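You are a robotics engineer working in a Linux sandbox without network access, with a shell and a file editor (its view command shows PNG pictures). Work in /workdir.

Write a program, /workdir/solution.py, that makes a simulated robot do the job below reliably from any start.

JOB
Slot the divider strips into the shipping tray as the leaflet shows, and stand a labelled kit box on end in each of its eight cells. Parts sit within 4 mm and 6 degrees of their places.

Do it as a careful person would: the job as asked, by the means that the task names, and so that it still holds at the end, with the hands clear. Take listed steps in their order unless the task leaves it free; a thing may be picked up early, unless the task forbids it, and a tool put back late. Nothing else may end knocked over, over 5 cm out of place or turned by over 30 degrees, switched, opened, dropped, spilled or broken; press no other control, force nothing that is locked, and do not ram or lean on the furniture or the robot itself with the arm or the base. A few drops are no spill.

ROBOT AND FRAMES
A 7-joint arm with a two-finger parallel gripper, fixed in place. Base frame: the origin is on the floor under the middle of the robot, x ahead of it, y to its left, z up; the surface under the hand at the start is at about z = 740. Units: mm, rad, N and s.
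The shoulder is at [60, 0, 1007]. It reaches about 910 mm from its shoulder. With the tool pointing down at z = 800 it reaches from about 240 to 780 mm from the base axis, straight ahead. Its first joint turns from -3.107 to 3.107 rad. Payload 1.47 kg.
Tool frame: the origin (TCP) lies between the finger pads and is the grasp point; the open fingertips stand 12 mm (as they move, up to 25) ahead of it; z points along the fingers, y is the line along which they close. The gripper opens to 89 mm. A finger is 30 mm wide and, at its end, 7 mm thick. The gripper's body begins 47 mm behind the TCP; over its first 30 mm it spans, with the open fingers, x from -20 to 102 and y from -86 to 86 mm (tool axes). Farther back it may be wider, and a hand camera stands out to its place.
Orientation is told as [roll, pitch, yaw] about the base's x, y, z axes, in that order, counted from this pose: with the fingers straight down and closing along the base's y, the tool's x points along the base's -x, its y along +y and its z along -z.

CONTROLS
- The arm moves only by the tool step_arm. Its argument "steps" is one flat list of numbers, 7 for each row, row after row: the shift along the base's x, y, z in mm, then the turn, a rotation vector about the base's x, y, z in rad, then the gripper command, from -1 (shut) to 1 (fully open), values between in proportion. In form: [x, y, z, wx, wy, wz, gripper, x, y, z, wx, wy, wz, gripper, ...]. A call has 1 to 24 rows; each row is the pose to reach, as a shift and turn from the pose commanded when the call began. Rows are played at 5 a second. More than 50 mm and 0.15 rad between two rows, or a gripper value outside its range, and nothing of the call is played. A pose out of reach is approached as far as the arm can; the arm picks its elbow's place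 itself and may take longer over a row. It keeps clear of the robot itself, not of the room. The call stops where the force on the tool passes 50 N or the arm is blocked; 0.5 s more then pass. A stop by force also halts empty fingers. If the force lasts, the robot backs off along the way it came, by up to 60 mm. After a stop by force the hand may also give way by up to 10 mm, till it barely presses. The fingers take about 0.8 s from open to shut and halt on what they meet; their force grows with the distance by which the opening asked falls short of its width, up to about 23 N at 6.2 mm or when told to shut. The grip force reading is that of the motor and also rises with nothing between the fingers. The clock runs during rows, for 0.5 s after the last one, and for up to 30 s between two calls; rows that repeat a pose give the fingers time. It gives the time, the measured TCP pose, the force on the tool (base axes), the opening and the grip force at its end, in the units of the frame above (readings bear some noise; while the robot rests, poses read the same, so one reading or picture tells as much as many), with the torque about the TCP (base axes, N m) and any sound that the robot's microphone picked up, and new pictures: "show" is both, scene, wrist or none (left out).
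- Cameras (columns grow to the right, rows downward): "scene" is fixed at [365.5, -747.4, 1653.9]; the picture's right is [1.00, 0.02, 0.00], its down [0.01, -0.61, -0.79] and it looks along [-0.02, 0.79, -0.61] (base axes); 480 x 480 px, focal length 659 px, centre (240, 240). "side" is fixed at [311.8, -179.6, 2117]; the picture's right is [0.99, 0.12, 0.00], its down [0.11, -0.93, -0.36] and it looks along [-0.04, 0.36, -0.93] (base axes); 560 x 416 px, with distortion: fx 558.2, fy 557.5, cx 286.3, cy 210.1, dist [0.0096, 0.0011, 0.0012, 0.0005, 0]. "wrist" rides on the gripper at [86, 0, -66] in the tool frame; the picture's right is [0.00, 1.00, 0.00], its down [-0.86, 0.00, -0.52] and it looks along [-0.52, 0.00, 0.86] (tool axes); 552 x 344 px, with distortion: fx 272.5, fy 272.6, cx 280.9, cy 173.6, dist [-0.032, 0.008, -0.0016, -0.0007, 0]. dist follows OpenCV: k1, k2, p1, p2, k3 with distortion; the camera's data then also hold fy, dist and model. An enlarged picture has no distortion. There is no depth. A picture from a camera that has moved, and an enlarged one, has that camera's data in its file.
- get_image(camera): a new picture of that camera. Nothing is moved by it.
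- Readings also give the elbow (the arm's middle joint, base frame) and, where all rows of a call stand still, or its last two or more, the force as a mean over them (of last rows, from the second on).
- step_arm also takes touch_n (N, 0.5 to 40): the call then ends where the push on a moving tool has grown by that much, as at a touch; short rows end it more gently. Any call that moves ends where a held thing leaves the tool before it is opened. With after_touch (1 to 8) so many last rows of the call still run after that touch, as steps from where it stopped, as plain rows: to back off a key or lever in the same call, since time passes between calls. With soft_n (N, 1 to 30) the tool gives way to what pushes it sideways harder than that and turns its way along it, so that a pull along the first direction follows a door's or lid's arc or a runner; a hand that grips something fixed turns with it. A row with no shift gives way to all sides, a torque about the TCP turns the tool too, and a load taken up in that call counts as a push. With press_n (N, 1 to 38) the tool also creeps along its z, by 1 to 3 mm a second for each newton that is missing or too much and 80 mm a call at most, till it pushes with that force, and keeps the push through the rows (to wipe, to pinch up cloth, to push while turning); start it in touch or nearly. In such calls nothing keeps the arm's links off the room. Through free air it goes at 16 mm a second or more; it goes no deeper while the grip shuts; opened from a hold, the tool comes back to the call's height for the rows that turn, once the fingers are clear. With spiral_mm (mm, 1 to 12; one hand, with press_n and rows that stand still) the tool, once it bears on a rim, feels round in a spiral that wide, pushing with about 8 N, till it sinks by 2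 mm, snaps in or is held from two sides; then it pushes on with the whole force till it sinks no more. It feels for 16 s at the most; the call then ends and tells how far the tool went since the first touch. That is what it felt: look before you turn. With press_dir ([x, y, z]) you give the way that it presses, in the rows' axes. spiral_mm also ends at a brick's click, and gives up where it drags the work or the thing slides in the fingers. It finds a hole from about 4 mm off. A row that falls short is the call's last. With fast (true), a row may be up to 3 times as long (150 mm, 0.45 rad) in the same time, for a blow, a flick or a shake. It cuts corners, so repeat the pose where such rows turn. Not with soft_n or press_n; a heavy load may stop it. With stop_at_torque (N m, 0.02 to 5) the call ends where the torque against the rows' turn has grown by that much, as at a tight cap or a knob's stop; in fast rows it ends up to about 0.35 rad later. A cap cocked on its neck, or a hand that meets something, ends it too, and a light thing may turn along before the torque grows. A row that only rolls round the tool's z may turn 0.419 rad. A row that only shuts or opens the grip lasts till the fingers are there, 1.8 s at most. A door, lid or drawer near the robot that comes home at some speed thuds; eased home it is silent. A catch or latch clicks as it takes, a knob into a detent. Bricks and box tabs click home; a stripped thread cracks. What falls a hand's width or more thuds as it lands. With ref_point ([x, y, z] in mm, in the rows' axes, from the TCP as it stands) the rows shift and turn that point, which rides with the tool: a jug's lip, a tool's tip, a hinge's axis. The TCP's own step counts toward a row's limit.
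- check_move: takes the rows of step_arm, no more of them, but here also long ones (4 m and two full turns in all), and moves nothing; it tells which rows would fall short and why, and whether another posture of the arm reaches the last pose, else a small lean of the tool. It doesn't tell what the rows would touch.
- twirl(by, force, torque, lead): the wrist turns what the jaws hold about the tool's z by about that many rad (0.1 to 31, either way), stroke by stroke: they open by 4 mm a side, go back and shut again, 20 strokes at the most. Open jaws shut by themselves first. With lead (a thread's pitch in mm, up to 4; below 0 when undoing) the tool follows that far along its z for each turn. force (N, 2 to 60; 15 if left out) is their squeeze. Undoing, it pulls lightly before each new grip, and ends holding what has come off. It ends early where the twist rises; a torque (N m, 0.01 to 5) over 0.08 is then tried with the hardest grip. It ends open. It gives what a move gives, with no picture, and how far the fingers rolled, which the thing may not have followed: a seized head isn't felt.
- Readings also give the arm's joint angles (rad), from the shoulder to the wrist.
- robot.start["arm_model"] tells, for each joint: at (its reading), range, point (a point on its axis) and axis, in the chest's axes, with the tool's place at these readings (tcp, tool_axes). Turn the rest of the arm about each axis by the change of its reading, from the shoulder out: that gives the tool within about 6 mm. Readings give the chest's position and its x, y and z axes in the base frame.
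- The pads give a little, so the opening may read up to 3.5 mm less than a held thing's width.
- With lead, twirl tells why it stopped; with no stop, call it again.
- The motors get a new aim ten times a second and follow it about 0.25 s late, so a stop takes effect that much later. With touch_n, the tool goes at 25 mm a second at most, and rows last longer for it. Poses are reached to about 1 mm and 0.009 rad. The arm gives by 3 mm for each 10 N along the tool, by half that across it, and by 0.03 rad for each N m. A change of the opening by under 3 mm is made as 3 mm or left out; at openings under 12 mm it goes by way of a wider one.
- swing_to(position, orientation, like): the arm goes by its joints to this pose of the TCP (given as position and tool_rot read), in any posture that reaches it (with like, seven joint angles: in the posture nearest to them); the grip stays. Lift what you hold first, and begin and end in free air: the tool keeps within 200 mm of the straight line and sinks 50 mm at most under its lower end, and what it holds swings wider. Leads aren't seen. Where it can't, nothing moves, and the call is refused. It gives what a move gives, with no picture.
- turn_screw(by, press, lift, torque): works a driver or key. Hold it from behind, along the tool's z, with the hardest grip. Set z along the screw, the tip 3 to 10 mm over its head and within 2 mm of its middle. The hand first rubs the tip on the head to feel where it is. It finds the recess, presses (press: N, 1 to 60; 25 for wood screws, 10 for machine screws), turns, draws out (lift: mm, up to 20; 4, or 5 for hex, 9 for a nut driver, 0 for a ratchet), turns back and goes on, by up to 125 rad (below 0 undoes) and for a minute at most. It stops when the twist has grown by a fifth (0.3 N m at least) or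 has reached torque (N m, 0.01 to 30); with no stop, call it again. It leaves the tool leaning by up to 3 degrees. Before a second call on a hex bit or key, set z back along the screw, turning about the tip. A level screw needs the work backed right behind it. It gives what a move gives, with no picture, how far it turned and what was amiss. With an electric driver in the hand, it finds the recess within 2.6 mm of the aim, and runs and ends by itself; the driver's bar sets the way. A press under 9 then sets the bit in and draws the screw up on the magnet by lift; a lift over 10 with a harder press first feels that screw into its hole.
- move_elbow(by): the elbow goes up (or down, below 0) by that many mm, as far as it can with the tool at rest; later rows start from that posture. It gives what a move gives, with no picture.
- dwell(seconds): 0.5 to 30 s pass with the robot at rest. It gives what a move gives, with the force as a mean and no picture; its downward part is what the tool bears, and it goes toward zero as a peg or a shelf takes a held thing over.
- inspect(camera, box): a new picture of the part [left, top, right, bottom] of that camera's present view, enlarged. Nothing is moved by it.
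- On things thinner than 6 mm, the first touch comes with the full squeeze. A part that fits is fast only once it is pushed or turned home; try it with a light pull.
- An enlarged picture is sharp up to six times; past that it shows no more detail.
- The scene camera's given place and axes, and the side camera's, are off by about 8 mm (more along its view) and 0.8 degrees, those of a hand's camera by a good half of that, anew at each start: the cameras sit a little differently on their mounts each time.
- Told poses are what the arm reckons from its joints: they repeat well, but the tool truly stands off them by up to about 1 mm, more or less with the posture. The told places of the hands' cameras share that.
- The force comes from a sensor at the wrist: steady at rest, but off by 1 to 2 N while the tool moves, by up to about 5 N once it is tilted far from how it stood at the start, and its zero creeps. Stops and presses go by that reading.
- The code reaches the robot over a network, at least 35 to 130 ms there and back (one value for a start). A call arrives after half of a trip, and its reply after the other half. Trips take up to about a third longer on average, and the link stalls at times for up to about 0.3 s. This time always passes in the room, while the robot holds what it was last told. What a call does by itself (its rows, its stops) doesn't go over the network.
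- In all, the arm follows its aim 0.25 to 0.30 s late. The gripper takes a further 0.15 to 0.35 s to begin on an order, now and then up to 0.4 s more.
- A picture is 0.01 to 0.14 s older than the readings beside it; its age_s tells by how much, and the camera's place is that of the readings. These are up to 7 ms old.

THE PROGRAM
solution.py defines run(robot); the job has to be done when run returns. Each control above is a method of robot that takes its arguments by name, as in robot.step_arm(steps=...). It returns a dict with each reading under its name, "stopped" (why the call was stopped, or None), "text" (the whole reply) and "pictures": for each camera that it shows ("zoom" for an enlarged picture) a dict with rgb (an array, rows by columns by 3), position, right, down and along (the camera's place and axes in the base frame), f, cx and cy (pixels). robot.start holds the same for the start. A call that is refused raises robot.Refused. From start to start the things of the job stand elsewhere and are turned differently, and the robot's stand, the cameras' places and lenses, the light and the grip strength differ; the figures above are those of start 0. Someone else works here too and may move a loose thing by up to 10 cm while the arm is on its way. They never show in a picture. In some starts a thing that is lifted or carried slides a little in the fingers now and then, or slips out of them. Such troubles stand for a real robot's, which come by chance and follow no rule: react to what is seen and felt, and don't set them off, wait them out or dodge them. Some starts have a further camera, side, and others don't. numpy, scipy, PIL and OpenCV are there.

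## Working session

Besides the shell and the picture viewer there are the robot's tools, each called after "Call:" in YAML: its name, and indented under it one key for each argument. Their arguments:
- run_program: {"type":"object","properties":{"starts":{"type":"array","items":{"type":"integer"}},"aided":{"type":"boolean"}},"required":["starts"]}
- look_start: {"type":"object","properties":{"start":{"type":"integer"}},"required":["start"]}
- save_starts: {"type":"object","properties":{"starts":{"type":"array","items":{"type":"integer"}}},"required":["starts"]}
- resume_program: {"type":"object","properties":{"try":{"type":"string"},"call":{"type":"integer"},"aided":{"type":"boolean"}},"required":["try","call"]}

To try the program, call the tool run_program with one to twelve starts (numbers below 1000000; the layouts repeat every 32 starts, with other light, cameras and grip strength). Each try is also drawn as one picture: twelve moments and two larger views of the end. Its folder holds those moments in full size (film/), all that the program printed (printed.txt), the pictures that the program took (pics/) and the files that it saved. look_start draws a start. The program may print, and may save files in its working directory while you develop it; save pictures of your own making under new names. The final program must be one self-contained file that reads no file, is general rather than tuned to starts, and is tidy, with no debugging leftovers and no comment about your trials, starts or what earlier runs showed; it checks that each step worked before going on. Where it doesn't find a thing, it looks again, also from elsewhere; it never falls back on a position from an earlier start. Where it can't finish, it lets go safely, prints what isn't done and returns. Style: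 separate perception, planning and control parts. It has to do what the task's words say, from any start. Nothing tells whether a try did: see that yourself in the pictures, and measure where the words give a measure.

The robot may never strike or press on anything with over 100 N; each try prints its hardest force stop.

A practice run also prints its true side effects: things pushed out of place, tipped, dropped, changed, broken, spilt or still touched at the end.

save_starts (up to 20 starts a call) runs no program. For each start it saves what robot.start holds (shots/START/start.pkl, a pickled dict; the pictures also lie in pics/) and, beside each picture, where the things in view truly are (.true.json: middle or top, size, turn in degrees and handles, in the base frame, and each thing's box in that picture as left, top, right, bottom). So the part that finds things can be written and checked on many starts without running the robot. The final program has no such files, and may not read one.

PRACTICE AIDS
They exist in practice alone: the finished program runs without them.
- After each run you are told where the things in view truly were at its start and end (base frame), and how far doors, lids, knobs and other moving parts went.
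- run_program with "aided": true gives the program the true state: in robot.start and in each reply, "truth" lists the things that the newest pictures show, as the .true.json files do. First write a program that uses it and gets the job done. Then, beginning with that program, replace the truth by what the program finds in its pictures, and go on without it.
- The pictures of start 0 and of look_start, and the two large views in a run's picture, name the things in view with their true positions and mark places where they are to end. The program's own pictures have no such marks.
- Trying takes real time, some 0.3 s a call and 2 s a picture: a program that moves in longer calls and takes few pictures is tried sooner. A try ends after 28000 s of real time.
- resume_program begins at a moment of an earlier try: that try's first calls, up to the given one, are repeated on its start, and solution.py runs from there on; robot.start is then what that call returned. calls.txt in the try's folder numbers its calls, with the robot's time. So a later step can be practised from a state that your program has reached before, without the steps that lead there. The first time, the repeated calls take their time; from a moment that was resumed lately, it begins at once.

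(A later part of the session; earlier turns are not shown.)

```bash
cd /workdir && ls && wc -l src/*.py && cat build.sh && cat src/00_geometry.py src/10_models.py
```

```text
__pycache__
build.sh
dev
mont.py
pics
runs
shots
solution.py
src
start0
viz
  134 src/00_geometry.py
  172 src/10_models.py
   77 src/15_hand.py
  264 src/20_fit.py
  109 src/25_find.py
  151 src/27_scene.py
  166 src/30_plan.py
  130 src/40_control.py
  290 src/50_job.py
 1493 total
#!/bin/bash
# build.sh [extra files...]
cd /workdir; cat src/*.py "$@" > solution.py; python3 -m py_compile solution.py && wc -l solution.py
"""Slots four divider strips into a shipping tray and stands a kit box in each of its eight cells.

The file has five parts: geometry and part models, perception, planning, control, and the job
that ties them together. Lengths are in mm, angles in rad, poses are 4 x 4 matrices.
"""
import contextlib
import functools
import itertools

import cv2
import numpy as np
from scipy import ndimage
from scipy.interpolate import interp1d
from scipy.optimize import least_squares
from scipy.spatial.transform import Rotation, Slerp

# ======================================================================================
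# Geometry
# ======================================================================================

X, Y, Z = np.eye(3)
DEG = np.pi / 180
HALF_TURN = np.diag([-1.0, -1.0, 1.0, 1.0])


def wrap(angle):
    return (angle + np.pi) % (2 * np.pi) - np.pi


def unit(v):
    return v / np.maximum(np.linalg.norm(v, axis=-1, keepdims=True), 1e-9)


def turn(rotvec):
    return Rotation.from_rotvec(rotvec).as_matrix()


def rotvec_of(matrix):
    return Rotation.from_matrix(matrix[:3, :3]).as_rotvec()


def swing_between(a, b):
    """The least turn (rotation vector) that takes one direction to another."""
    axis = np.cross(a, b)
    return unit(axis) * np.arctan2(np.linalg.norm(axis), a @ b)


def pose(place=(0, 0, 0), axes=np.eye(3)):
    result = np.eye(4)
    result[:3, :3], result[:3, 3] = axes, place
    return result


def level_pose(x, y, z, yaw):
    return pose((x, y, z), turn(Z * yaw))


def inverse(frame):
    return pose(-frame[:3, :3].T @ frame[:3, 3], frame[:3, :3].T)


def apply(frame, points):
    return np.asarray(points, float) @ frame[:3, :3].T + frame[:3, 3]


def shifted(frame, shift):
    return pose(frame[:3, 3] + shift, frame[:3, :3])


def turned_about(frame, point, rotvec):
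    rotation = turn(rotvec)
    return pose(point - rotation @ point, rotation) @ frame


def nudged(frame, step):
    """The pose after a small shift (step[:3]) and turn (step[3:]) along its own axes."""
    return frame @ pose(step[:3], turn(step[3:]))


def yaw_of(frame):
    return np.arctan2(frame[1, 0], frame[0, 0])


def tilt_of(frame):
    return np.arccos(np.clip(frame[2, 2], -1, 1))


def apart(a, b):
    """Distance and angle between two poses."""
    return np.linalg.norm(a[:3, 3] - b[:3, 3]), np.linalg.norm(rotvec_of(inverse(a) @ b))


class Block:
    """A cuboid, given by the pose of its middle and its half sizes."""

    def __init__(self, frame, half):
        self.frame, self.half = frame, np.asarray(half, float)

    @classmethod
    def between(cls, low, high):
        low, high = np.asarray(low, float), np.asarray(high, float)
        return cls(pose((low + high) / 2), np.abs(high - low) / 2)

    def at(self, frame):
        return Block(frame @ self.frame, self.half)

    def grown(self, margin):
        return Block(self.frame, self.half + margin)

    def corners(self):
        return apply(self.frame, np.array(list(itertools.product((-1, 1), repeat=3))) * self.half)

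    def skin(self, spacing):
        """Points spread over the faces."""
        ticks = [np.linspace(-h, h, int(np.ceil(2 * h / spacing)) + 1) for h in self.half]
        points = np.stack(np.meshgrid(*ticks), axis=-1).reshape(-1, 3)
        return apply(self.frame, points[np.isclose(np.abs(points), self.half).any(axis=1)])

    def distance(self, points):
        """How far points lie outside (above 0) or inside (below 0)."""
        excess = np.abs(apply(inverse(self.frame), points)) - self.half
        return np.linalg.norm(np.maximum(excess, 0), axis=-1) + np.minimum(excess.max(axis=-1), 0)

    def hides(self, points, eye):
        """Which of the points it hides from the eye."""
        back = inverse(self.frame)
        start = apply(back, points)
        ray = apply(back, eye) - start
        ray[np.abs(ray) < 1e-9] = 1e-9
        a, b = (-self.half - start) / ray, (self.half - start) / ray
        enter, leave = np.minimum(a, b).max(axis=-1), np.maximum(a, b).min(axis=-1)
        return (enter < leave) & (leave > 0) & (enter < 1)


# ======================================================================================
# Part models. A part's origin is the middle of its foot, x runs along it and z points up.
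# ======================================================================================

TABLE = 740.0                     # height of the table top
TRAY_SIZE = (230.0, 216.0, 70.0)
WALL = 10.0                       # tray wall with its grooved liner
FLOOR = 5.0                       # tray floor, and the bottom of the holder's slots
PITCH = 50.0                      # from one cross strip to the next
GREY, BROWN = (0.3, 0.4, 0.3), (1.3, -0.5, -0.3)
EDGE, EITHER, BEAD = range(3)     # brighter on its inward side; brighter on either side; a bright line


class Model:
    """What a part looks like: points on its edges and bright lines, and the blocks that hide them.

    `channel` weighs red, green and blue so that the part stands out bright.
    """

    def __init__(self, name, size, channel, spacing):
        self.name, self.size = name, np.asarray(size, float)
        self.channel, self.spacing = tuple(channel), spacing
        self.hull = Block(pose(Z * self.size[2] / 2), self.size / 2)
        self.opaque, self.straights = [], []
        self.points, self.tangents, self.across, self.facing = (np.zeros((0, 3)) for _ in range(4))
        self.widths, self.weights, self.kinds = np.zeros(0), np.zeros(0), np.zeros(0, int)

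    def skin(self):
        return self.hull.skin(8.0)

    def add(self, kind, corners, across=(0, 0, 0), width=0.0, facing=(0, 0, 0), weight=1.0):
        """A line through the corners, which shows only from the side `facing` if that is given.

        `across` points inward from an edge, or draws a bead out sideways.
        """
        corners = np.asarray(corners, float)
        lengths = np.linalg.norm(np.diff(corners, axis=0), axis=1)
        marks = np.concatenate([[0], np.cumsum(lengths)])
        count = max(3, int(round(marks[-1] / self.spacing)))
        where = (np.arange(count) + 0.5) / count * marks[-1]
        piece = np.searchsorted(marks, where) - 1
        tangents = unit(np.diff(corners, axis=0))[piece]
        self.points = np.vstack([self.points, corners[piece] + tangents * (where - marks[piece])[:, None]])
        self.tangents = np.vstack([self.tangents, tangents])
        self.across = np.vstack([self.across, np.tile(across, (count, 1))])
        self.facing = np.vstack([self.facing, np.tile(facing, (count, 1))])
        self.widths = np.append(self.widths, np.full(count, width))
        self.weights = np.append(self.weights, np.full(count, weight))
        self.kinds = np.append(self.kinds, np.full(count, kind))
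        self.straights += [corners[k:k + 2] for k in np.flatnonzero(lengths > 30)]


def tray_model(contents=()):
    """The tray with the parts that are seated in it. Its rim doesn't stand out from its outer faces."""
    model = Model("tray", TRAY_SIZE, BROWN, 4.0)
    height = Z * TRAY_SIZE[2]
    for out, along, grooves in ((X, Y, (-PITCH, 0, PITCH)), (Y, X, (0,))):
        half_out, half_along = model.hull.half @ out, model.hull.half @ along
        for side in (out, -out):
            outer, inner = side * half_out + height, side * (half_out - WALL) + height
            ends = [outer - along * half_along, outer + along * half_along]
            model.add(EDGE, ends, -side, facing=-side)
            model.add(EDGE, ends - height, Z, facing=side)
            stops = [WALL - half_along - 4, *grooves, half_along - WALL + 4]
            for a, b in zip(stops, stops[1:]):
                model.add(EDGE, [inner + along * (a + 7), inner + along * (b - 7)], side)
            model.opaque.append(Block.between(inner - along * half_along - height, ends[1]))
    model.opaque += [part.block for part in contents]
    strips = [part for part in contents if part.model is not BOX]
    if len(strips) == 4:
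        for strip, side in itertools.product(strips, (-1, 1)):
            ends = apply(strip.block.frame, strip.block.half * [(-0.9, side, 1), (0.9, side, 1)])
            model.add(EDGE, ends, -side * strip.frame[:3, 1])
    return model


def strip_model(name, length, upper_slots, lower_slots):
    model = Model(name, (length, 4.0, 88.0), GREY, 4.0)
    model.opaque.append(model.hull)
    end, face, top = length / 2, 2.0, 88.0
    stops = [-end - 6, *upper_slots, end + 6]
    for side in (-1, 1):
        y, x = side * face, side * end
        for a, b in zip(stops, stops[1:]):
            model.add(EDGE, [(a + 7, y, top), (b - 7, y, top)], -side * Y)
        model.add(EDGE, [(x, -0.6, top), (x, 0.6, top)], -side * X, weight=5.0)
        model.add(EITHER, [(x, -0.6, 0), (x, 0.6, 0)], weight=5.0)
        model.add(EITHER, [(-end, y, top), (-end, y, 0), (end, y, 0), (end, y, top)])
        for slots, low, high in ((upper_slots, top / 2, top - 4), (lower_slots, 4, top / 2)):
            for slot, flank in itertools.product(slots, (-2.75, 2.75)):
                model.add(EITHER, [(slot + flank, y, low), (slot + flank, y, high)])
    return model


def rounded_ring(y, left, right, bottom, top, bend):
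    """The corners of a rounded rectangle across the y axis."""
    middles = [(right - bend, top - bend), (left + bend, top - bend),
               (left + bend, bottom + bend), (right - bend, bottom + bend)]
    ring = [(x + bend * np.cos(angle), y, z + bend * np.sin(angle))
            for quarter, (x, z) in enumerate(middles)
            for angle in (quarter + np.linspace(0, 1, 5)) * np.pi / 2]
    return ring + ring[:1]


def box_model():
    """A clear box with its lid and label toward -y, and a carton with a pale diamond inside."""
    model = Model("kit box", (98.0, 42.0, 150.0), (0.5, 0.0, 0.5), 4.0)
    model.opaque.append(Block.between((-40, -17, -2), (38, 17, 131)))
    model.add(BEAD, rounded_ring(20.1, -42.6, 40.4, 5.1, 144.9, 8.8), width=1.7)
    model.add(BEAD, rounded_ring(-10.4, -47.8, 46.1, 0.2, 149.8, 13.5), 2 * Y, width=2.0)
    model.add(BEAD, rounded_ring(-19.6, -46.3, 44.1, 1.8, 148.2, 11.4), width=2.5)
    model.add(BEAD, rounded_ring(-20.2, -31.7, 29.5, 18.5, 131.5, 2.0), width=1.2)
    diamond, tips = np.array([28.3, 6.7, 132.6]), [X, Y, -X, -Y, X]
    for a, b in zip(tips, tips[1:]):
        model.add(EDGE, [diamond + 6.1 * a, diamond + 6.1 * b], -unit(a + b))
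    return model


def leaflet_model():
    """An A3 board that leans back; its origin is the middle of its lower edge."""
    model = Model("leaflet", (420.0, 4.0, 297.0), GREY, 10.0)
    lean = pose(4.8 * Z, turn(-29.3 * DEG * X))
    corners = apply(lean, [(-210, 0, 0), (210, 0, 0), (210, 0, 297), (-210, 0, 297), (-210, 0, 0)])
    model.hull = model.hull.at(lean)
    for a, b in zip(corners, corners[1:]):
        model.add(EDGE, [a, b], unit(model.hull.frame[:3, 3] - (a + b) / 2))
    return model


def holder_model():
    """The wooden block in whose slots the strips stand."""
    model = Model("strip holder", (120.0, 230.0, 22.0), BROWN, 4.0)
    model.opaque.append(model.hull)
    corners = np.array([(-60, -115, 22), (60, -115, 22), (60, 115, 22), (-60, 115, 22), (-60, -115, 22)])
    for a, b in zip(corners, corners[1:]):
        model.add(EDGE, [a, b], unit(np.cross(Z, b - a)))
    return model


class Thing:
    """A model at a pose."""

    def __init__(self, model, frame):
        self.model, self.frame = model, frame

    @property
    def block(self):
        return self.model.hull.at(self.frame)

    @property
    def middle(self):
        return self.block.frame[:3, 3]

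    def overlaps(self, other):
        """Whether the two can't both be there."""
        core = Block(self.block.frame, np.maximum(self.block.half - 7, 0.1))
        return other.block.distance(core.skin(8.0)).min() < 3


TRAY, BOX, LEAFLET, HOLDER = tray_model(), box_model(), leaflet_model(), holder_model()
WHITE = strip_model("white strip", 203.0, (-PITCH, 0, PITCH), ())
BEIGE = strip_model("beige strip", 217.0, (), (0,))

# The places in the tray's frame, in the leaflet's order: the white strip, the beige strips across
# it, the left column of boxes and then the right one, with their labels to the front.
PLACES = [Thing(WHITE, level_pose(0, 0, FLOOR + 2, 90 * DEG)),
          *(Thing(BEIGE, level_pose(0, row * PITCH, FLOOR + 2, 0)) for row in (1, 0, -1)),
          *(Thing(BOX, level_pose(x, row * PITCH, FLOOR, 0))
            for x in (-53.5, 53.5) for row in (1.5, 0.5, -0.5, -1.5))]
```

```bash
cd /workdir && cat src/15_hand.py src/20_fit.py
```

```text
# ======================================================================================
# Model of the arm and the hand
# ======================================================================================

SHOULDER = np.array([60.0, 0.0, 1007.0])
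FULL_OPENING = 89.0
MAST_BEARING = 97 * DEG   # beyond this, the elbow comes near the mast on the robot's stand


def fingertips(opening):
    """How far the fingertips stand ahead of the TCP; the fingers swing on 55 mm links."""
    return np.sqrt(55 ** 2 - (opening / 2 - 9) ** 2) - 30


def finger_blocks(opening):
    """The fingers in the tool frame: their thin ends, their shanks and their knuckles."""
    tip, inside = fingertips(opening), opening / 2
    return [Block.between((-half_width, side * inside, tip - start), (half_width, side * (inside + thick), tip - end))
            for side in (-1, 1)
            for half_width, thick, start, end in ((15, 7, 0, 7), (16, 12, 7, 40), (20, 32, 40, 75))]


def body_blocks(opening):
    """The fingers' links, the gripper's body, the camera and the wrist, in the tool frame."""
    links = opening / 2 + 42
    return [Block.between((-20, -links, -110), (20, links, -47)), Block.between((-40, -65, -175), (40, 65, -77)),
            Block.between((20, -48, -110), (108, 48, -47)), Block.between((-50, -50, -300), (50, 50, -175))]


@functools.lru_cache
def hand_points(opening):
    return np.vstack([block.skin(7.0) for block in finger_blocks(opening)]
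                     + [block.skin(16.0) for block in body_blocks(opening)])


def arm_blocks(tool, elbow):
    """The column, the upper arm and the forearm, roughly."""
    joints = [np.r_[SHOULDER[:2], TABLE], SHOULDER, np.asarray(elbow), apply(tool, -247 * Z)]
    return [Block(pose((a + b) / 2, turn(swing_between(Z, b - a))), (65, 65, np.linalg.norm(b - a) / 2 + 50))
            for a, b in zip(joints, joints[1:])]


def pointing_down(heading):
    """Tool axes with the fingers straight down and the camera's side toward `heading`."""
    return turn(Z * heading) @ np.diag([1.0, -1.0, -1.0])


def lean_and_heading(tool):
    """Splits a tool's orientation into a lean (rotation vector) and the heading before that lean."""
    lean = swing_between(-Z, tool[:3, 2])
    return lean, yaw_of(turn(-lean) @ tool[:3, :3])


def bearing(point):
    return np.arctan2(point[1] - SHOULDER[1], point[0] - SHOULDER[0])


def radius(point):
    return np.hypot(point[0] - SHOULDER[0], point[1] - SHOULDER[1])


def polar(angle, distance, height):
    return np.array([SHOULDER[0] + distance * np.cos(angle), SHOULDER[1] + distance * np.sin(angle), height])


def twist(tool):
    """How far the last joint is wound from the middle of its range."""
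    return wrap(lean_and_heading(tool)[1] - bearing(tool[:3, 3] - 247 * tool[:3, 2]))


def spare_reach(tool):
    """How much further the arm could stretch at this tool pose."""
    last_joint = tool[:3, 3] - 247 * tool[:3, 2] - SHOULDER
    along = last_joint @ tool[:3, 2]
    return 644 - np.hypot(along, np.linalg.norm(last_joint - along * tool[:3, 2]) - 76)


# ======================================================================================
# Perception: pictures, and fitting a model to them
# ======================================================================================

class View:
    """An undistorted picture with its camera. `mount` corrects the camera's told pose."""

    def __init__(self, picture, mount, screens=()):
        self.rgb = np.asarray(picture["rgb"], np.float32)
        axes = np.column_stack([picture[key] for key in ("right", "down", "along")])
        self.told = pose(picture["position"], Rotation.from_matrix(axes).as_matrix())
        self.focal, self.centre = picture["f"], np.array([picture["cx"], picture["cy"]]) - 0.5
        self.mount, self.screens = mount, list(screens)
        self._channels, self._edges = {}, {}

    @property
    def camera(self):
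        return self.told @ self.mount

    def project(self, points):
        """Pixels and depths of points."""
        local = apply(inverse(self.camera), points)
        depth = np.maximum(local[..., 2], 1.0)
        return self.centre + self.focal * local[..., :2] / depth[..., None], depth

    def rays(self, pixels):
        flat = (pixels - self.centre) / self.focal
        return np.concatenate([flat, np.ones_like(flat[..., :1])], axis=-1) @ self.camera[:3, :3].T

    def on_level(self, pixels, height):
        """Where the pixels' rays meet a level plane."""
        rays, eye = self.rays(pixels), self.camera[:3, 3]
        return eye + rays * (height - eye[2]) / np.minimum(rays[..., 2:], -1e-3)

    def open_pixels(self):
        """A mask of the pixels that the hand doesn't hide, less the picture's border."""
        mask = np.zeros(self.rgb.shape[:2], np.uint8)
        mask[2:-2, 2:-2] = 1
        for block in self.screens:
            cv2.fillConvexPoly(mask, cv2.convexHull(np.int32(self.project(block.corners())[0])), 0)
        return mask > 0

    def sees(self, points, blocks=(), border=3):
        """Which points lie in the picture and are hidden neither by the hand nor by the blocks."""
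        pixels, depth = self.project(points)
        limit = np.array(self.rgb.shape[1::-1]) - 1 - border
        seen = (depth > 20) & (pixels > border).all(axis=-1) & (pixels < limit).all(axis=-1)
        for block in (*self.screens, *blocks):
            seen[seen] = ~block.hides(points[seen], self.camera[:3, 3])
        return seen

    def channel(self, weights):
        """A mix of the colours, scaled so that it doesn't depend on the exposure."""
        if weights not in self._channels:
            level = np.percentile(self.rgb[::4, ::4].mean(axis=2), 80) + 5
            self._channels[weights] = self.rgb @ np.float32(weights) / np.float32(level)
        return self._channels[weights]

    def edges(self, weights):
        if weights not in self._edges:
            self._edges[weights] = EdgeMap(self, weights)
        return self._edges[weights]


def sample(image, pixels):
    """The image's values at an array of pixels with two leading axes."""
    pixels = pixels.astype(np.float32)
    return cv2.remap(image, pixels[..., 0], pixels[..., 1], cv2.INTER_LINEAR,
                     borderMode=cv2.BORDER_REPLICATE)


class Scan:
    """How much a picture looks like a model's edges along short lines across each of them."""

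    STEP = 0.5        # pixels between samples
    CONTRAST = 0.03   # change of brightness per pixel that counts as half an edge

    def __init__(self, view, model, frame, reach, blocks=()):
        self.view = view
        points = apply(frame, model.points)
        own = [block.grown(-0.3).at(frame) for block in model.opaque]
        shown = np.sum(model.facing * (apply(inverse(frame), view.camera[:3, 3]) - model.points), axis=1) >= 0
        self.index = np.flatnonzero(shown & view.sees(points, [*own, *blocks]))
        if not len(self.index):
            return
        points, axes = points[self.index], frame[:3, :3]
        self.pixels, depth = view.project(points)
        self.scale = view.focal / depth

        def motion(shift):
            return (view.project(points + 0.01 * shift)[0] - self.pixels) / 0.01

        run = motion(model.tangents[self.index] @ axes.T)
        normal = unit(run[:, ::-1] * [1, -1])
        across = np.sum(motion(model.across[self.index] @ axes.T) * normal, axis=1)
        self.normal = normal * np.where(across < 0, -1, 1)[:, None]
        moves = [*axes.T, *(np.cross(axis, points - frame[:3, 3]) for axis in axes.T)]
        self.slope = np.column_stack([np.sum(motion(m / 50) * 50 * self.normal, axis=1) for m in moves])
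        widths, self.weights = model.widths[self.index], np.float32(model.weights[self.index])
        half_width = np.where(widths > 0, np.hypot(widths * self.scale + np.abs(across), 2.0) / 2, 0)
        self.middle = int(np.clip(reach * np.median(self.scale), 4, 120) / self.STEP)
        self.response = self._respond(view.channel(model.channel), run * min(model.spacing, 4) / 3,
                                      half_width, model.kinds[self.index] != EITHER)

    def _respond(self, image, run, half_width, signed):
        pad = int(half_width.max() / self.STEP) + 8
        offsets = np.arange(-self.middle - pad, self.middle + pad + 1) * self.STEP
        line = self.pixels[:, None] + offsets[:, None] * self.normal[:, None]
        profile = np.mean([sample(image, line + k * run[:, None]) for k in (-1, -0.5, 0, 0.5, 1)], axis=0)
        rise = ndimage.gaussian_filter1d(profile, 0.8 / self.STEP, axis=1, order=1) / self.STEP
        rise[~signed] = np.abs(rise[~signed])
        columns, rows = np.meshgrid(np.arange(pad, len(offsets) - pad), np.arange(len(rise)))
        shift = half_width[:, None] / self.STEP
        up = np.maximum(sample(rise, np.dstack([columns - shift, rows])), 0)
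        down = np.maximum(-sample(rise, np.dstack([columns + shift, rows])), 0)
        strength = np.where(shift > 0, np.sqrt(up * down), up)
        return strength / (strength + self.CONTRAST)

    def scores(self, steps, slack):
        """The summed response for each of many small moves of the model."""
        size = 2 * int(slack * np.median(self.scale) / self.STEP) + 1
        spread = ndimage.maximum_filter1d(self.response ** 2, size, axis=1)
        spread = np.pad(ndimage.uniform_filter1d(spread, size, axis=1), ((0, 0), (1, 1)))
        totals = []
        for some in np.array_split(np.float32(steps), len(steps) // 2000 + 1):
            columns = np.rint(np.float32(self.slope / self.STEP) @ some.T).astype(np.int32)
            columns = np.clip(columns + self.middle + 1, 0, spread.shape[1] - 1)
            totals.append(self.weights @ np.take_along_axis(spread, columns, axis=1))
        return np.concatenate(totals)

    def peaks(self, window):
        """For each point, the offset (pixels) and strength of the best edge near it."""
        r = self.response
        offsets = (np.arange(r.shape[1]) - self.middle) * self.STEP
        is_peak = np.pad((r[:, 1:-1] > r[:, :-2]) & (r[:, 1:-1] >= r[:, 2:]), ((0, 0), (1, 1)))
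        best = np.argmax(r ** 2 * is_peak * np.exp(-0.5 * (offsets / window[:, None]) ** 2), axis=1)
        best, rows = np.clip(best, 1, r.shape[1] - 2), np.arange(len(r))
        before, top, after = r[rows, best - 1], r[rows, best], r[rows, best + 1]
        fine = np.clip(0.5 * (before - after) / np.minimum(before - 2 * top + after, -1e-6), -1, 1)
        return offsets[best] + fine * self.STEP, top * is_peak[rows, best]


class Fit:
    """A model's pose, with the share and number of its visible points that the pictures confirm.

    `doubt` is how far (mm) the model could shift before the pictures would speak against it.
    """

    def __init__(self, model, frame, support=0.0, count=0, doubt=np.inf, matches=()):
        self.model, self.frame, self.support, self.count = model, frame, support, count
        self.doubt, self.matches = doubt, matches
        self.merit = count * (support - 0.25)

    def holds(self, support=0.5, doubt=1.5):
        return self.support >= support and self.count >= 25 and self.doubt <= doubt


def freedom(shifts, degrees, about=np.eye(4)):
    """The ways a model may move, one a row: along and round the axes of a pose in its own frame."""
    pivot, axes = about[:3, 3], about[:3, :3].T
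    rows = [[*(shift * axis), 0, 0, 0] for shift, axis in zip(shifts, axes) if shift]
    rows += [np.r_[np.cross(pivot, axis), axis] * angle * DEG for angle, axis in zip(degrees, axes) if angle]
    return np.array(rows)


def on_the_level(frame, shift, degrees):
    """The freedom of a thing that can only slide and turn on what it rests on."""
    return freedom((shift, shift, 0), (0, 0, degrees), pose(axes=frame[:3, :3].T))


def scans_of(views, model, frame, reach, blocks):
    scans = [Scan(view, model, frame, reach, blocks) for view in views]
    return [scan for scan in scans if len(scan.index)]


def search_pose(views, model, frame, ways, grain, blocks=()):
    """Tries a grid of poses, `grain` mm apart and within `ways` of the given one; gives the best."""
    travel = np.linalg.norm(ways[:, None, :3] + np.cross(ways[:, None, 3:], model.points), axis=2).max(axis=1)
    scans = scans_of(views, model, frame, np.linalg.norm(travel) + grain, blocks)
    if not scans:
        return frame
    ticks = [np.arange(-count, count + 1) / max(count, 1) for count in np.int32(travel / grain)]
    shares = np.stack(np.meshgrid(*ticks), axis=-1).reshape(-1, len(ways))
    total = sum(scan.scores(shares @ ways, grain / 2) for scan in scans)
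    return nudged(frame, shares[np.argmax(total * (1 - 0.01 * np.linalg.norm(shares, axis=1)))] @ ways)


def refine_pose(views, model, frame, ways, blocks=(), windows=(1.5, 1.0, 0.6, 0.4, 0.4)):
    """Draws the model onto the nearest edges."""
    moved = np.zeros(len(ways))
    for window in windows:
        scans = scans_of(views, model, frame, 3 * window, blocks)
        if not scans:
            return Fit(model, frame)
        gates = [np.hypot(window * scan.scale, 0.9) for scan in scans]
        found = [scan.peaks(gate) for scan, gate in zip(scans, gates)]
        offset, strength = (np.concatenate(column) for column in zip(*found))
        gate, slope = np.concatenate(gates), np.vstack([scan.slope for scan in scans]) @ ways.T
        weight = np.concatenate([scan.weights for scan in scans])
        weight = weight * strength ** 2 / (1 + (offset / gate) ** 2) ** 2 / gate ** 2
        stiffness = slope.T @ (slope * weight[:, None]) + np.eye(len(ways))
        step = np.linalg.solve(stiffness, slope.T @ (weight * offset) - moved)
        frame, moved = nudged(frame, step @ ways), moved + step
    level_shifts = (frame[:3, :3] @ ways[:, :3].T)[:2]
    doubt = np.sqrt(np.trace(level_shifts @ np.linalg.solve(stiffness, level_shifts.T)))
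    matches = []
    for scan, limit, (shift, power) in zip(scans, gates, found):
        good = (np.abs(shift) < limit) & (power > 0.3)
        pixels = scan.pixels + scan.normal * shift[:, None]
        matches.append((scan.view, scan.index[good], pixels[good], scan.normal[good]))
    count = sum(len(match[1]) for match in matches)
    return Fit(model, frame, count / len(offset), count, doubt, matches)


def fit_pose(views, model, frame, ways, blocks=(), grain=1.5):
    return refine_pose(views, model, search_pose(views, model, frame, ways, grain, blocks), ways, blocks)


def calibrate_mount(views, tray, blocks=()):
    """Finds how the hand's camera sits on its mount from several views of the tray.

    Gives the mount and the tray's pose, or None if too few of the views show the tray well.
    """
    matches = []
    for view in views:
        rough = search_pose([view], TRAY, tray, freedom((16, 16, 12), (0, 0, 2)), 2.0, blocks)
        fit = refine_pose([view], TRAY, rough, freedom((9, 9, 9), (1, 1, 2)), blocks)
        if fit.support > 0.5 and fit.count > 100:
            matches += fit.matches
    if len(matches) < 3:
        return None
    start = views[0].mount

    def unpack(values):
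        return nudged(start, values[:6]), nudged(tray, [*values[6:9], 0, 0, values[9]])

    def errors(values):
        mount, frame = unpack(values)
        wobbles = values[10:].reshape(-1, 6)
        parts = [mount[:3, 3] / [5, 5, 8], rotvec_of(mount) / (0.6 * DEG), [(frame[2, 3] - TABLE) / 0.7],
                 (wobbles / [0.4, 0.4, 0.4, 0.001, 0.001, 0.001]).ravel()]
        for (view, index, pixels, normal), wobble in zip(matches, wobbles):
            view.mount = nudged(mount, wobble)
            seen = view.project(apply(frame, TRAY.points[index]))[0]
            parts.append(np.sum((seen - pixels) * normal, axis=1))
        return np.concatenate(parts)

    result = least_squares(errors, np.zeros(10 + 6 * len(matches)), x_scale="jac")
    mount, frame = unpack(result.x)
    for view in views:
        view.mount = mount
    return mount, frame


def calibrate_fixed(view, tray, blocks):
    """The move that takes a fixed camera from its told pose to its true one, or None; from its view of the tray."""
    rough = search_pose([view], tray.model, tray.frame, freedom((70, 70, 0), (0, 0, 2), pose(
        axes=tray.frame[:3, :3].T @ view.camera[:3, :3])), 2.5, blocks)
    ways = freedom((8, 8, 14), (1, 1, 1), inverse(rough) @ view.camera)
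    fit = refine_pose([view], tray.model, rough, ways, blocks, (3.0, 2.0, 1.5, 1.0, 0.6, 0.4, 0.4))
    trace("fixed camera", tray, fit)
    return tray.frame @ inverse(fit.frame) @ view.camera @ inverse(view.told) if fit.holds(0.5, 3.0) else None
```

```bash
cd /workdir && cat src/25_find.py src/27_scene.py
```

```text
# ======================================================================================
# Perception: finding parts whose place isn't known
# ======================================================================================

class EdgeMap:
    """A picture's straight edges, and for each direction a half-size map of its edges and bright lines."""

    DIRECTIONS = 16
    CHANCE = 0.3   # a response that speaks neither for nor against a guess

    def __init__(self, view, channel):
        self.view = view
        image = view.channel(channel)
        lines = cv2.createLineSegmentDetector().detect(np.uint8(np.clip(image * 140, 0, 255)))[0]
        lines = np.zeros((0, 2, 2)) if lines is None else lines.reshape(-1, 2, 2)
        self.lines = lines[np.linalg.norm(lines[:, 1] - lines[:, 0], axis=1) > 16]
        dy, dx = (ndimage.gaussian_filter(image, 0.9, order=order) for order in ((1, 0), (0, 1)))
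        slope, way = np.hypot(dx, dy), np.arctan2(dy, dx)
        angles = np.arange(self.DIRECTIONS, dtype=np.float32) * np.float32(2 * np.pi / self.DIRECTIONS)
        edges = [slope / (slope + Scan.CONTRAST) * (np.cos(way - angle) > 0.95) for angle in angles]
        near = [cv2.warpAffine(edge, np.float32([[1, 0, 1.5 * np.cos(angle)], [0, 1, 1.5 * np.sin(angle)]]),
                               image.shape[::-1]) for edge, angle in zip(edges, angles)]
        half = self.DIRECTIONS // 2
        kinds = [edges, np.maximum(edges, np.roll(edges, half, axis=0)),
                 np.sqrt(np.multiply(near, np.roll(near, half, axis=0)))]
        shown = view.open_pixels()[::2, ::2]
        self.maps = np.array([[np.int8((cv2.blur(cv2.dilate(layer, np.ones((5, 5))), (3, 3))[::2, ::2] - self.CHANCE)
                                       * 100 * shown) for layer in kind] for kind in kinds])

    def score(self, model, chosen, frames):
        """How much the picture speaks for each of many poses, going by the chosen model points."""
        local = np.float32(inverse(self.view.camera) @ frames)
        x, y, depth = np.moveaxis(local[:, :3, :3] @ np.float32(model.points[chosen].T) + local[:, :3, 3:], 1, 0)
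        depth = np.maximum(depth, 1)
        x, y = x / depth, y / depth

        def in_picture(vectors):
            turned = local[:, :3, :3] @ np.float32(vectors[chosen].T)
            return turned[:, 0] - x * turned[:, 2], turned[:, 1] - y * turned[:, 2]

        (run_x, run_y), (in_x, in_y) = in_picture(model.tangents), in_picture(model.across)
        normal = np.arctan2(-run_x, run_y) + np.float32(np.pi) * (run_y * in_x < run_x * in_y)
        way = np.rint(normal * (self.DIRECTIONS / 2 / np.pi)).astype(int) % self.DIRECTIONS
        rows, columns = (np.clip(np.rint((value * self.view.focal + centre) / 2), 0, size - 1).astype(int)
                         for value, centre, size in zip((y, x), self.view.centre[::-1], self.maps.shape[2:]))
        return self.maps[model.kinds[chosen], way, rows, columns].sum(axis=1) / (100 * len(chosen))


def seen_from_above(model, frame, points):
    """Which of the model's points lie on its upper side."""
    above = apply(frame, points) + 10 * Z
    hidden = np.zeros(len(above), bool)
    for block in model.opaque:
        hidden |= block.grown(9).at(frame).hides(above, frame[:3, 3] + 1e5 * Z)
    return ~hidden


def level_guesses(edge_map, model, attitude):
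    """Poses that lay a level edge of the model, turned and shifted on the level, on a line of the picture."""
    guesses = []
    upper = seen_from_above(model, attitude, np.mean(model.straights, axis=1))
    for start, end in apply(attitude, model.straights)[upper]:
        if abs(end[2] - start[2]) > 1:
            continue
        length = np.linalg.norm(end - start)
        lines = edge_map.view.on_level(edge_map.lines, start[2])
        lines = np.concatenate([lines, lines[:, ::-1]])
        runs = lines[:, 1] - lines[:, 0]
        lack = length - np.linalg.norm(runs, axis=1)
        keep = (lack > -25) & (lack < 0.7 * length)
        yaws = np.arctan2(runs[keep, 1], runs[keep, 0]) - np.arctan2(*(end - start)[1::-1])
        moves = np.tile(np.eye(4), (len(yaws), 1, 1))
        moves[:, :2, :2] = np.moveaxis([[np.cos(yaws), -np.sin(yaws)], [np.sin(yaws), np.cos(yaws)]], 2, 0)
        for share in (-0.5, 0, 0.5):
            middles = lines[keep].mean(axis=1) + share * lack[keep, None] * unit(runs[keep])
            moves[:, :3, 3] = middles - moves[:, :3, :3] @ ((start + end) / 2)
            guesses.append(moves @ attitude)
    return np.concatenate(guesses)


def best_guesses(views, model, guesses, chosen, count):
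    """The best of many guessed poses, no two of them alike."""
    chosen = chosen[::len(chosen) // 90 + 1]
    scores = np.zeros(len(guesses))
    for view, first in itertools.product(views, range(0, len(guesses), 4000)):
        scores[first:first + 4000] += view.edges(model.channel).score(model, chosen, guesses[first:first + 4000])
    corners = guesses[:, :3, :3] @ model.hull.corners().T + guesses[:, :3, 3:]
    best = []
    while len(best) < count and np.any(scores > 0):
        k = np.argmax(scores)
        best.append(guesses[k])
        scores[np.linalg.norm(corners - corners[k], axis=1).max(axis=1) < 14] = 0
    return best


def find_resting(views, model, attitude, count, blocks=(), wanted=None):
    """Fits of a model that rests in a known attitude at a known height, best first.

    `wanted` tells for an array of middles which of them are of interest.
    """
    guesses = np.concatenate([level_guesses(view.edges(model.channel), model, attitude) for view in views])
    if wanted:
        guesses = guesses[wanted((guesses @ model.hull.frame)[:, :3, 3])]
    upper = np.flatnonzero(seen_from_above(model, attitude, model.points))
    fits = [fit_pose(views, model, guess, on_the_level(guess, 8, 4), blocks, 2.0)
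            for guess in best_guesses(views, model, guesses, upper, count)]
    return sorted(fits, key=lambda fit: -fit.merit)


# ======================================================================================
# Perception: what stands where
# ======================================================================================

def facing_the_robot(tray):
    """Of the tray's two like poses, the one whose front (-y) is toward the robot."""
    return tray if tray[:3, 1] @ (tray[:3, 3] - SHOULDER) > 0 else tray @ HALF_TURN


def like_poses(model, frame):
    """The poses that are as good as this one: a strip may be turned end for end."""
    return [frame] if model is BOX else [frame, frame @ HALF_TURN]


def is_notched(views, frame, blocks):
    """Whether a strip's top edge is broken by slots, as the white one's is."""
    along = np.add.outer((-PITCH, 0, PITCH), np.arange(-16, 16.1, 0.5))
    points = apply(frame, along[..., None] * X + WHITE.size[2] * Z)
    lines = np.vstack([sample(view.channel(GREY), view.project(points)[0])[view.sees(points, blocks).all(axis=1)]
                       for view in views])
    dips = ndimage.uniform_filter1d(lines, 9, axis=1).min(axis=1) / np.percentile(lines, 70, axis=1)
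    trace(f"notch {np.median(dips):.2f}", None)
    return len(dips) > 0 and np.median(dips) < 0.83


def apart_from_each_other(fits, count, support):
    """The things of the best fits, no two of them in one place."""
    things = []
    for fit in sorted(fits, key=lambda fit: -fit.merit):
        thing = Thing(fit.model, fit.frame)
        if fit.holds(support) and not any(thing.overlaps(other) for other in things):
            things.append(thing)
    return things[:count]


class Scene:
    """The tray, the parts seated in it, the loose parts, and the things to keep clear of."""

    def __init__(self, tray):
        self.tray = Thing(TRAY, tray)
        self.seated = []     # the places that are filled
        self.loose = []
        self.fixtures = {}   # the leaflet and the strip holder, by model
        self.footings = []   # points where things were seen to stand on the table

    def target(self, place):
        return self.tray.frame @ place.frame

    def others(self, but=None):
        return [thing for thing in (*self.loose, *self.fixtures.values()) if thing is not but]

    def seat(self, place):
        self.seated.append(place)
        self.tray.model = tray_model(self.seated)

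    def blocks(self, but=None):
        """Everything solid, less one thing."""
        tray = [] if but is self.tray else [block.at(self.tray.frame) for block in self.tray.model.opaque]
        return tray + [thing.block for thing in self.others(but)]

    def lacking(self, model):
        """How many parts of this kind are neither seated nor in sight."""
        known = sum(thing.model is model for thing in (*self.seated, *self.loose))
        return sum(place.model is model for place in PLACES) - known

    def confirm(self, thing, views, ways, support=0.5):
        """Tells whether a thing is near where it is thought to be, and corrects its pose if so."""
        fit = fit_pose(views, thing.model, thing.frame, ways, self.blocks(but=thing))
        trace("confirm", thing, fit)
        if fit.holds(support):
            thing.frame = fit.frame
        return fit.holds(support)

    def gone(self, view, but=None):
        """The loose parts that the view should show and doesn't."""
        missed = []
        for part in self.loose:
            blocks = self.blocks(but=part)
            top = apply(part.frame, part.model.points[seen_from_above(part.model, part.frame, part.model.points)])
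            if part is not but and view.sees(top, blocks).mean() > 0.7:
                fit = fit_pose([view], part.model, part.frame, on_the_level(part.frame, 4, 2), blocks)
                trace("gone?", part, fit)
                missed += [part] * (fit.support < 0.33)
        return missed

    def find_tray(self, views):
        """Finds the tray anew, with what is seated in it."""
        old = self.tray.frame
        blocks = [thing.block for thing in self.others()]
        for rough in find_resting(views, TRAY, pose(TABLE * Z), 6, blocks):
            frame = min(like_poses(TRAY, rough.frame), key=lambda frame: apart(frame, old)[1])
            fit = fit_pose(views, self.tray.model, frame, on_the_level(frame, 5, 2), blocks)
            trace("find tray", self.tray, fit)
            if fit.holds(0.6) and fit.count > 150:
                self.tray.frame = fit.frame
                return True
        return False

    def find_fixture(self, model, views):
        blocks = self.blocks(but=self.fixtures.get(model))
        fits = find_resting(views, model, pose(TABLE * Z), 10, blocks, self._off([self.tray]))
        trace("fixture", None, *fits[:2])
        if fits and fits[0].holds(0.4, 5.0):
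            self.fixtures[model] = Thing(model, fits[0].frame)

    @staticmethod
    def _off(things):
        """A test for points that are neither in nor under the things."""
        return lambda points: ~np.any([thing.block.hides(points, thing.middle + 1e5 * Z)
                                       | thing.block.hides(points, thing.middle - 1e5 * Z) for thing in things], axis=0)

    def find_standing_boxes(self, views):
        fits = find_resting(views, BOX, pose(TABLE * Z), 8 + 4 * self.lacking(BOX), self.blocks(),
                            self._off([self.tray, *self.others()]))
        self.loose += apart_from_each_other(fits, self.lacking(BOX), 0.45)

    def find_standing_strips(self, views):
        wanted = self._off([self.tray, *self.others(but=self.fixtures.get(HOLDER))])
        fits = [fit for model in (WHITE, BEIGE) if self.lacking(model)
                for fit in find_resting(views, model, pose((TABLE + FLOOR) * Z), 30, self.blocks(), wanted)]
        for strip in apart_from_each_other(fits, self.lacking(WHITE) + self.lacking(BEIGE), 0.5):
            strip.model = WHITE if is_notched(views, strip.frame, self.blocks()) else BEIGE
            if self.lacking(strip.model) and self.confirm(strip, views, freedom((18, 2, 0), (0, 0, 1))):
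                self.loose.append(strip)

    def find_loose(self, views):
        """Finds all that stands outside the tray anew."""
        self.loose = []
        self.fixtures.pop(HOLDER, None)
        self.find_fixture(LEAFLET, views)
        if self.lacking(BOX):
            self.find_standing_boxes(views)
        self.find_standing_strips(views)
        self.find_fixture(HOLDER, views)
        corners = np.vstack([thing.block.corners() for thing in (self.tray, *self.others())])
        self.footings += list(corners[corners[:, 2] < TABLE + 3, :2])

    def fit_at(self, place, views):
        """Fits a part where it should sit in the tray, or somewhat above."""
        blocks = self.blocks()
        top = pose(Z * place.model.size[2])
        rough = search_pose(views, place.model, self.target(place), freedom((8, 8, 10), (0, 0, 2), top), 1.5, blocks)
        fit = refine_pose(views, place.model, rough, freedom((8, 8, 10), (2, 4, 3), top), blocks)
        trace("at place", Thing(place.model, self.target(place)), fit)
        return fit

    def is_seated(self, place, fit):
        offset, angle = apart(fit.frame @ place.model.hull.frame, self.tray.frame @ place.block.frame)
        return fit.holds() and offset < 3.7 and angle < 4.5 * DEG
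```

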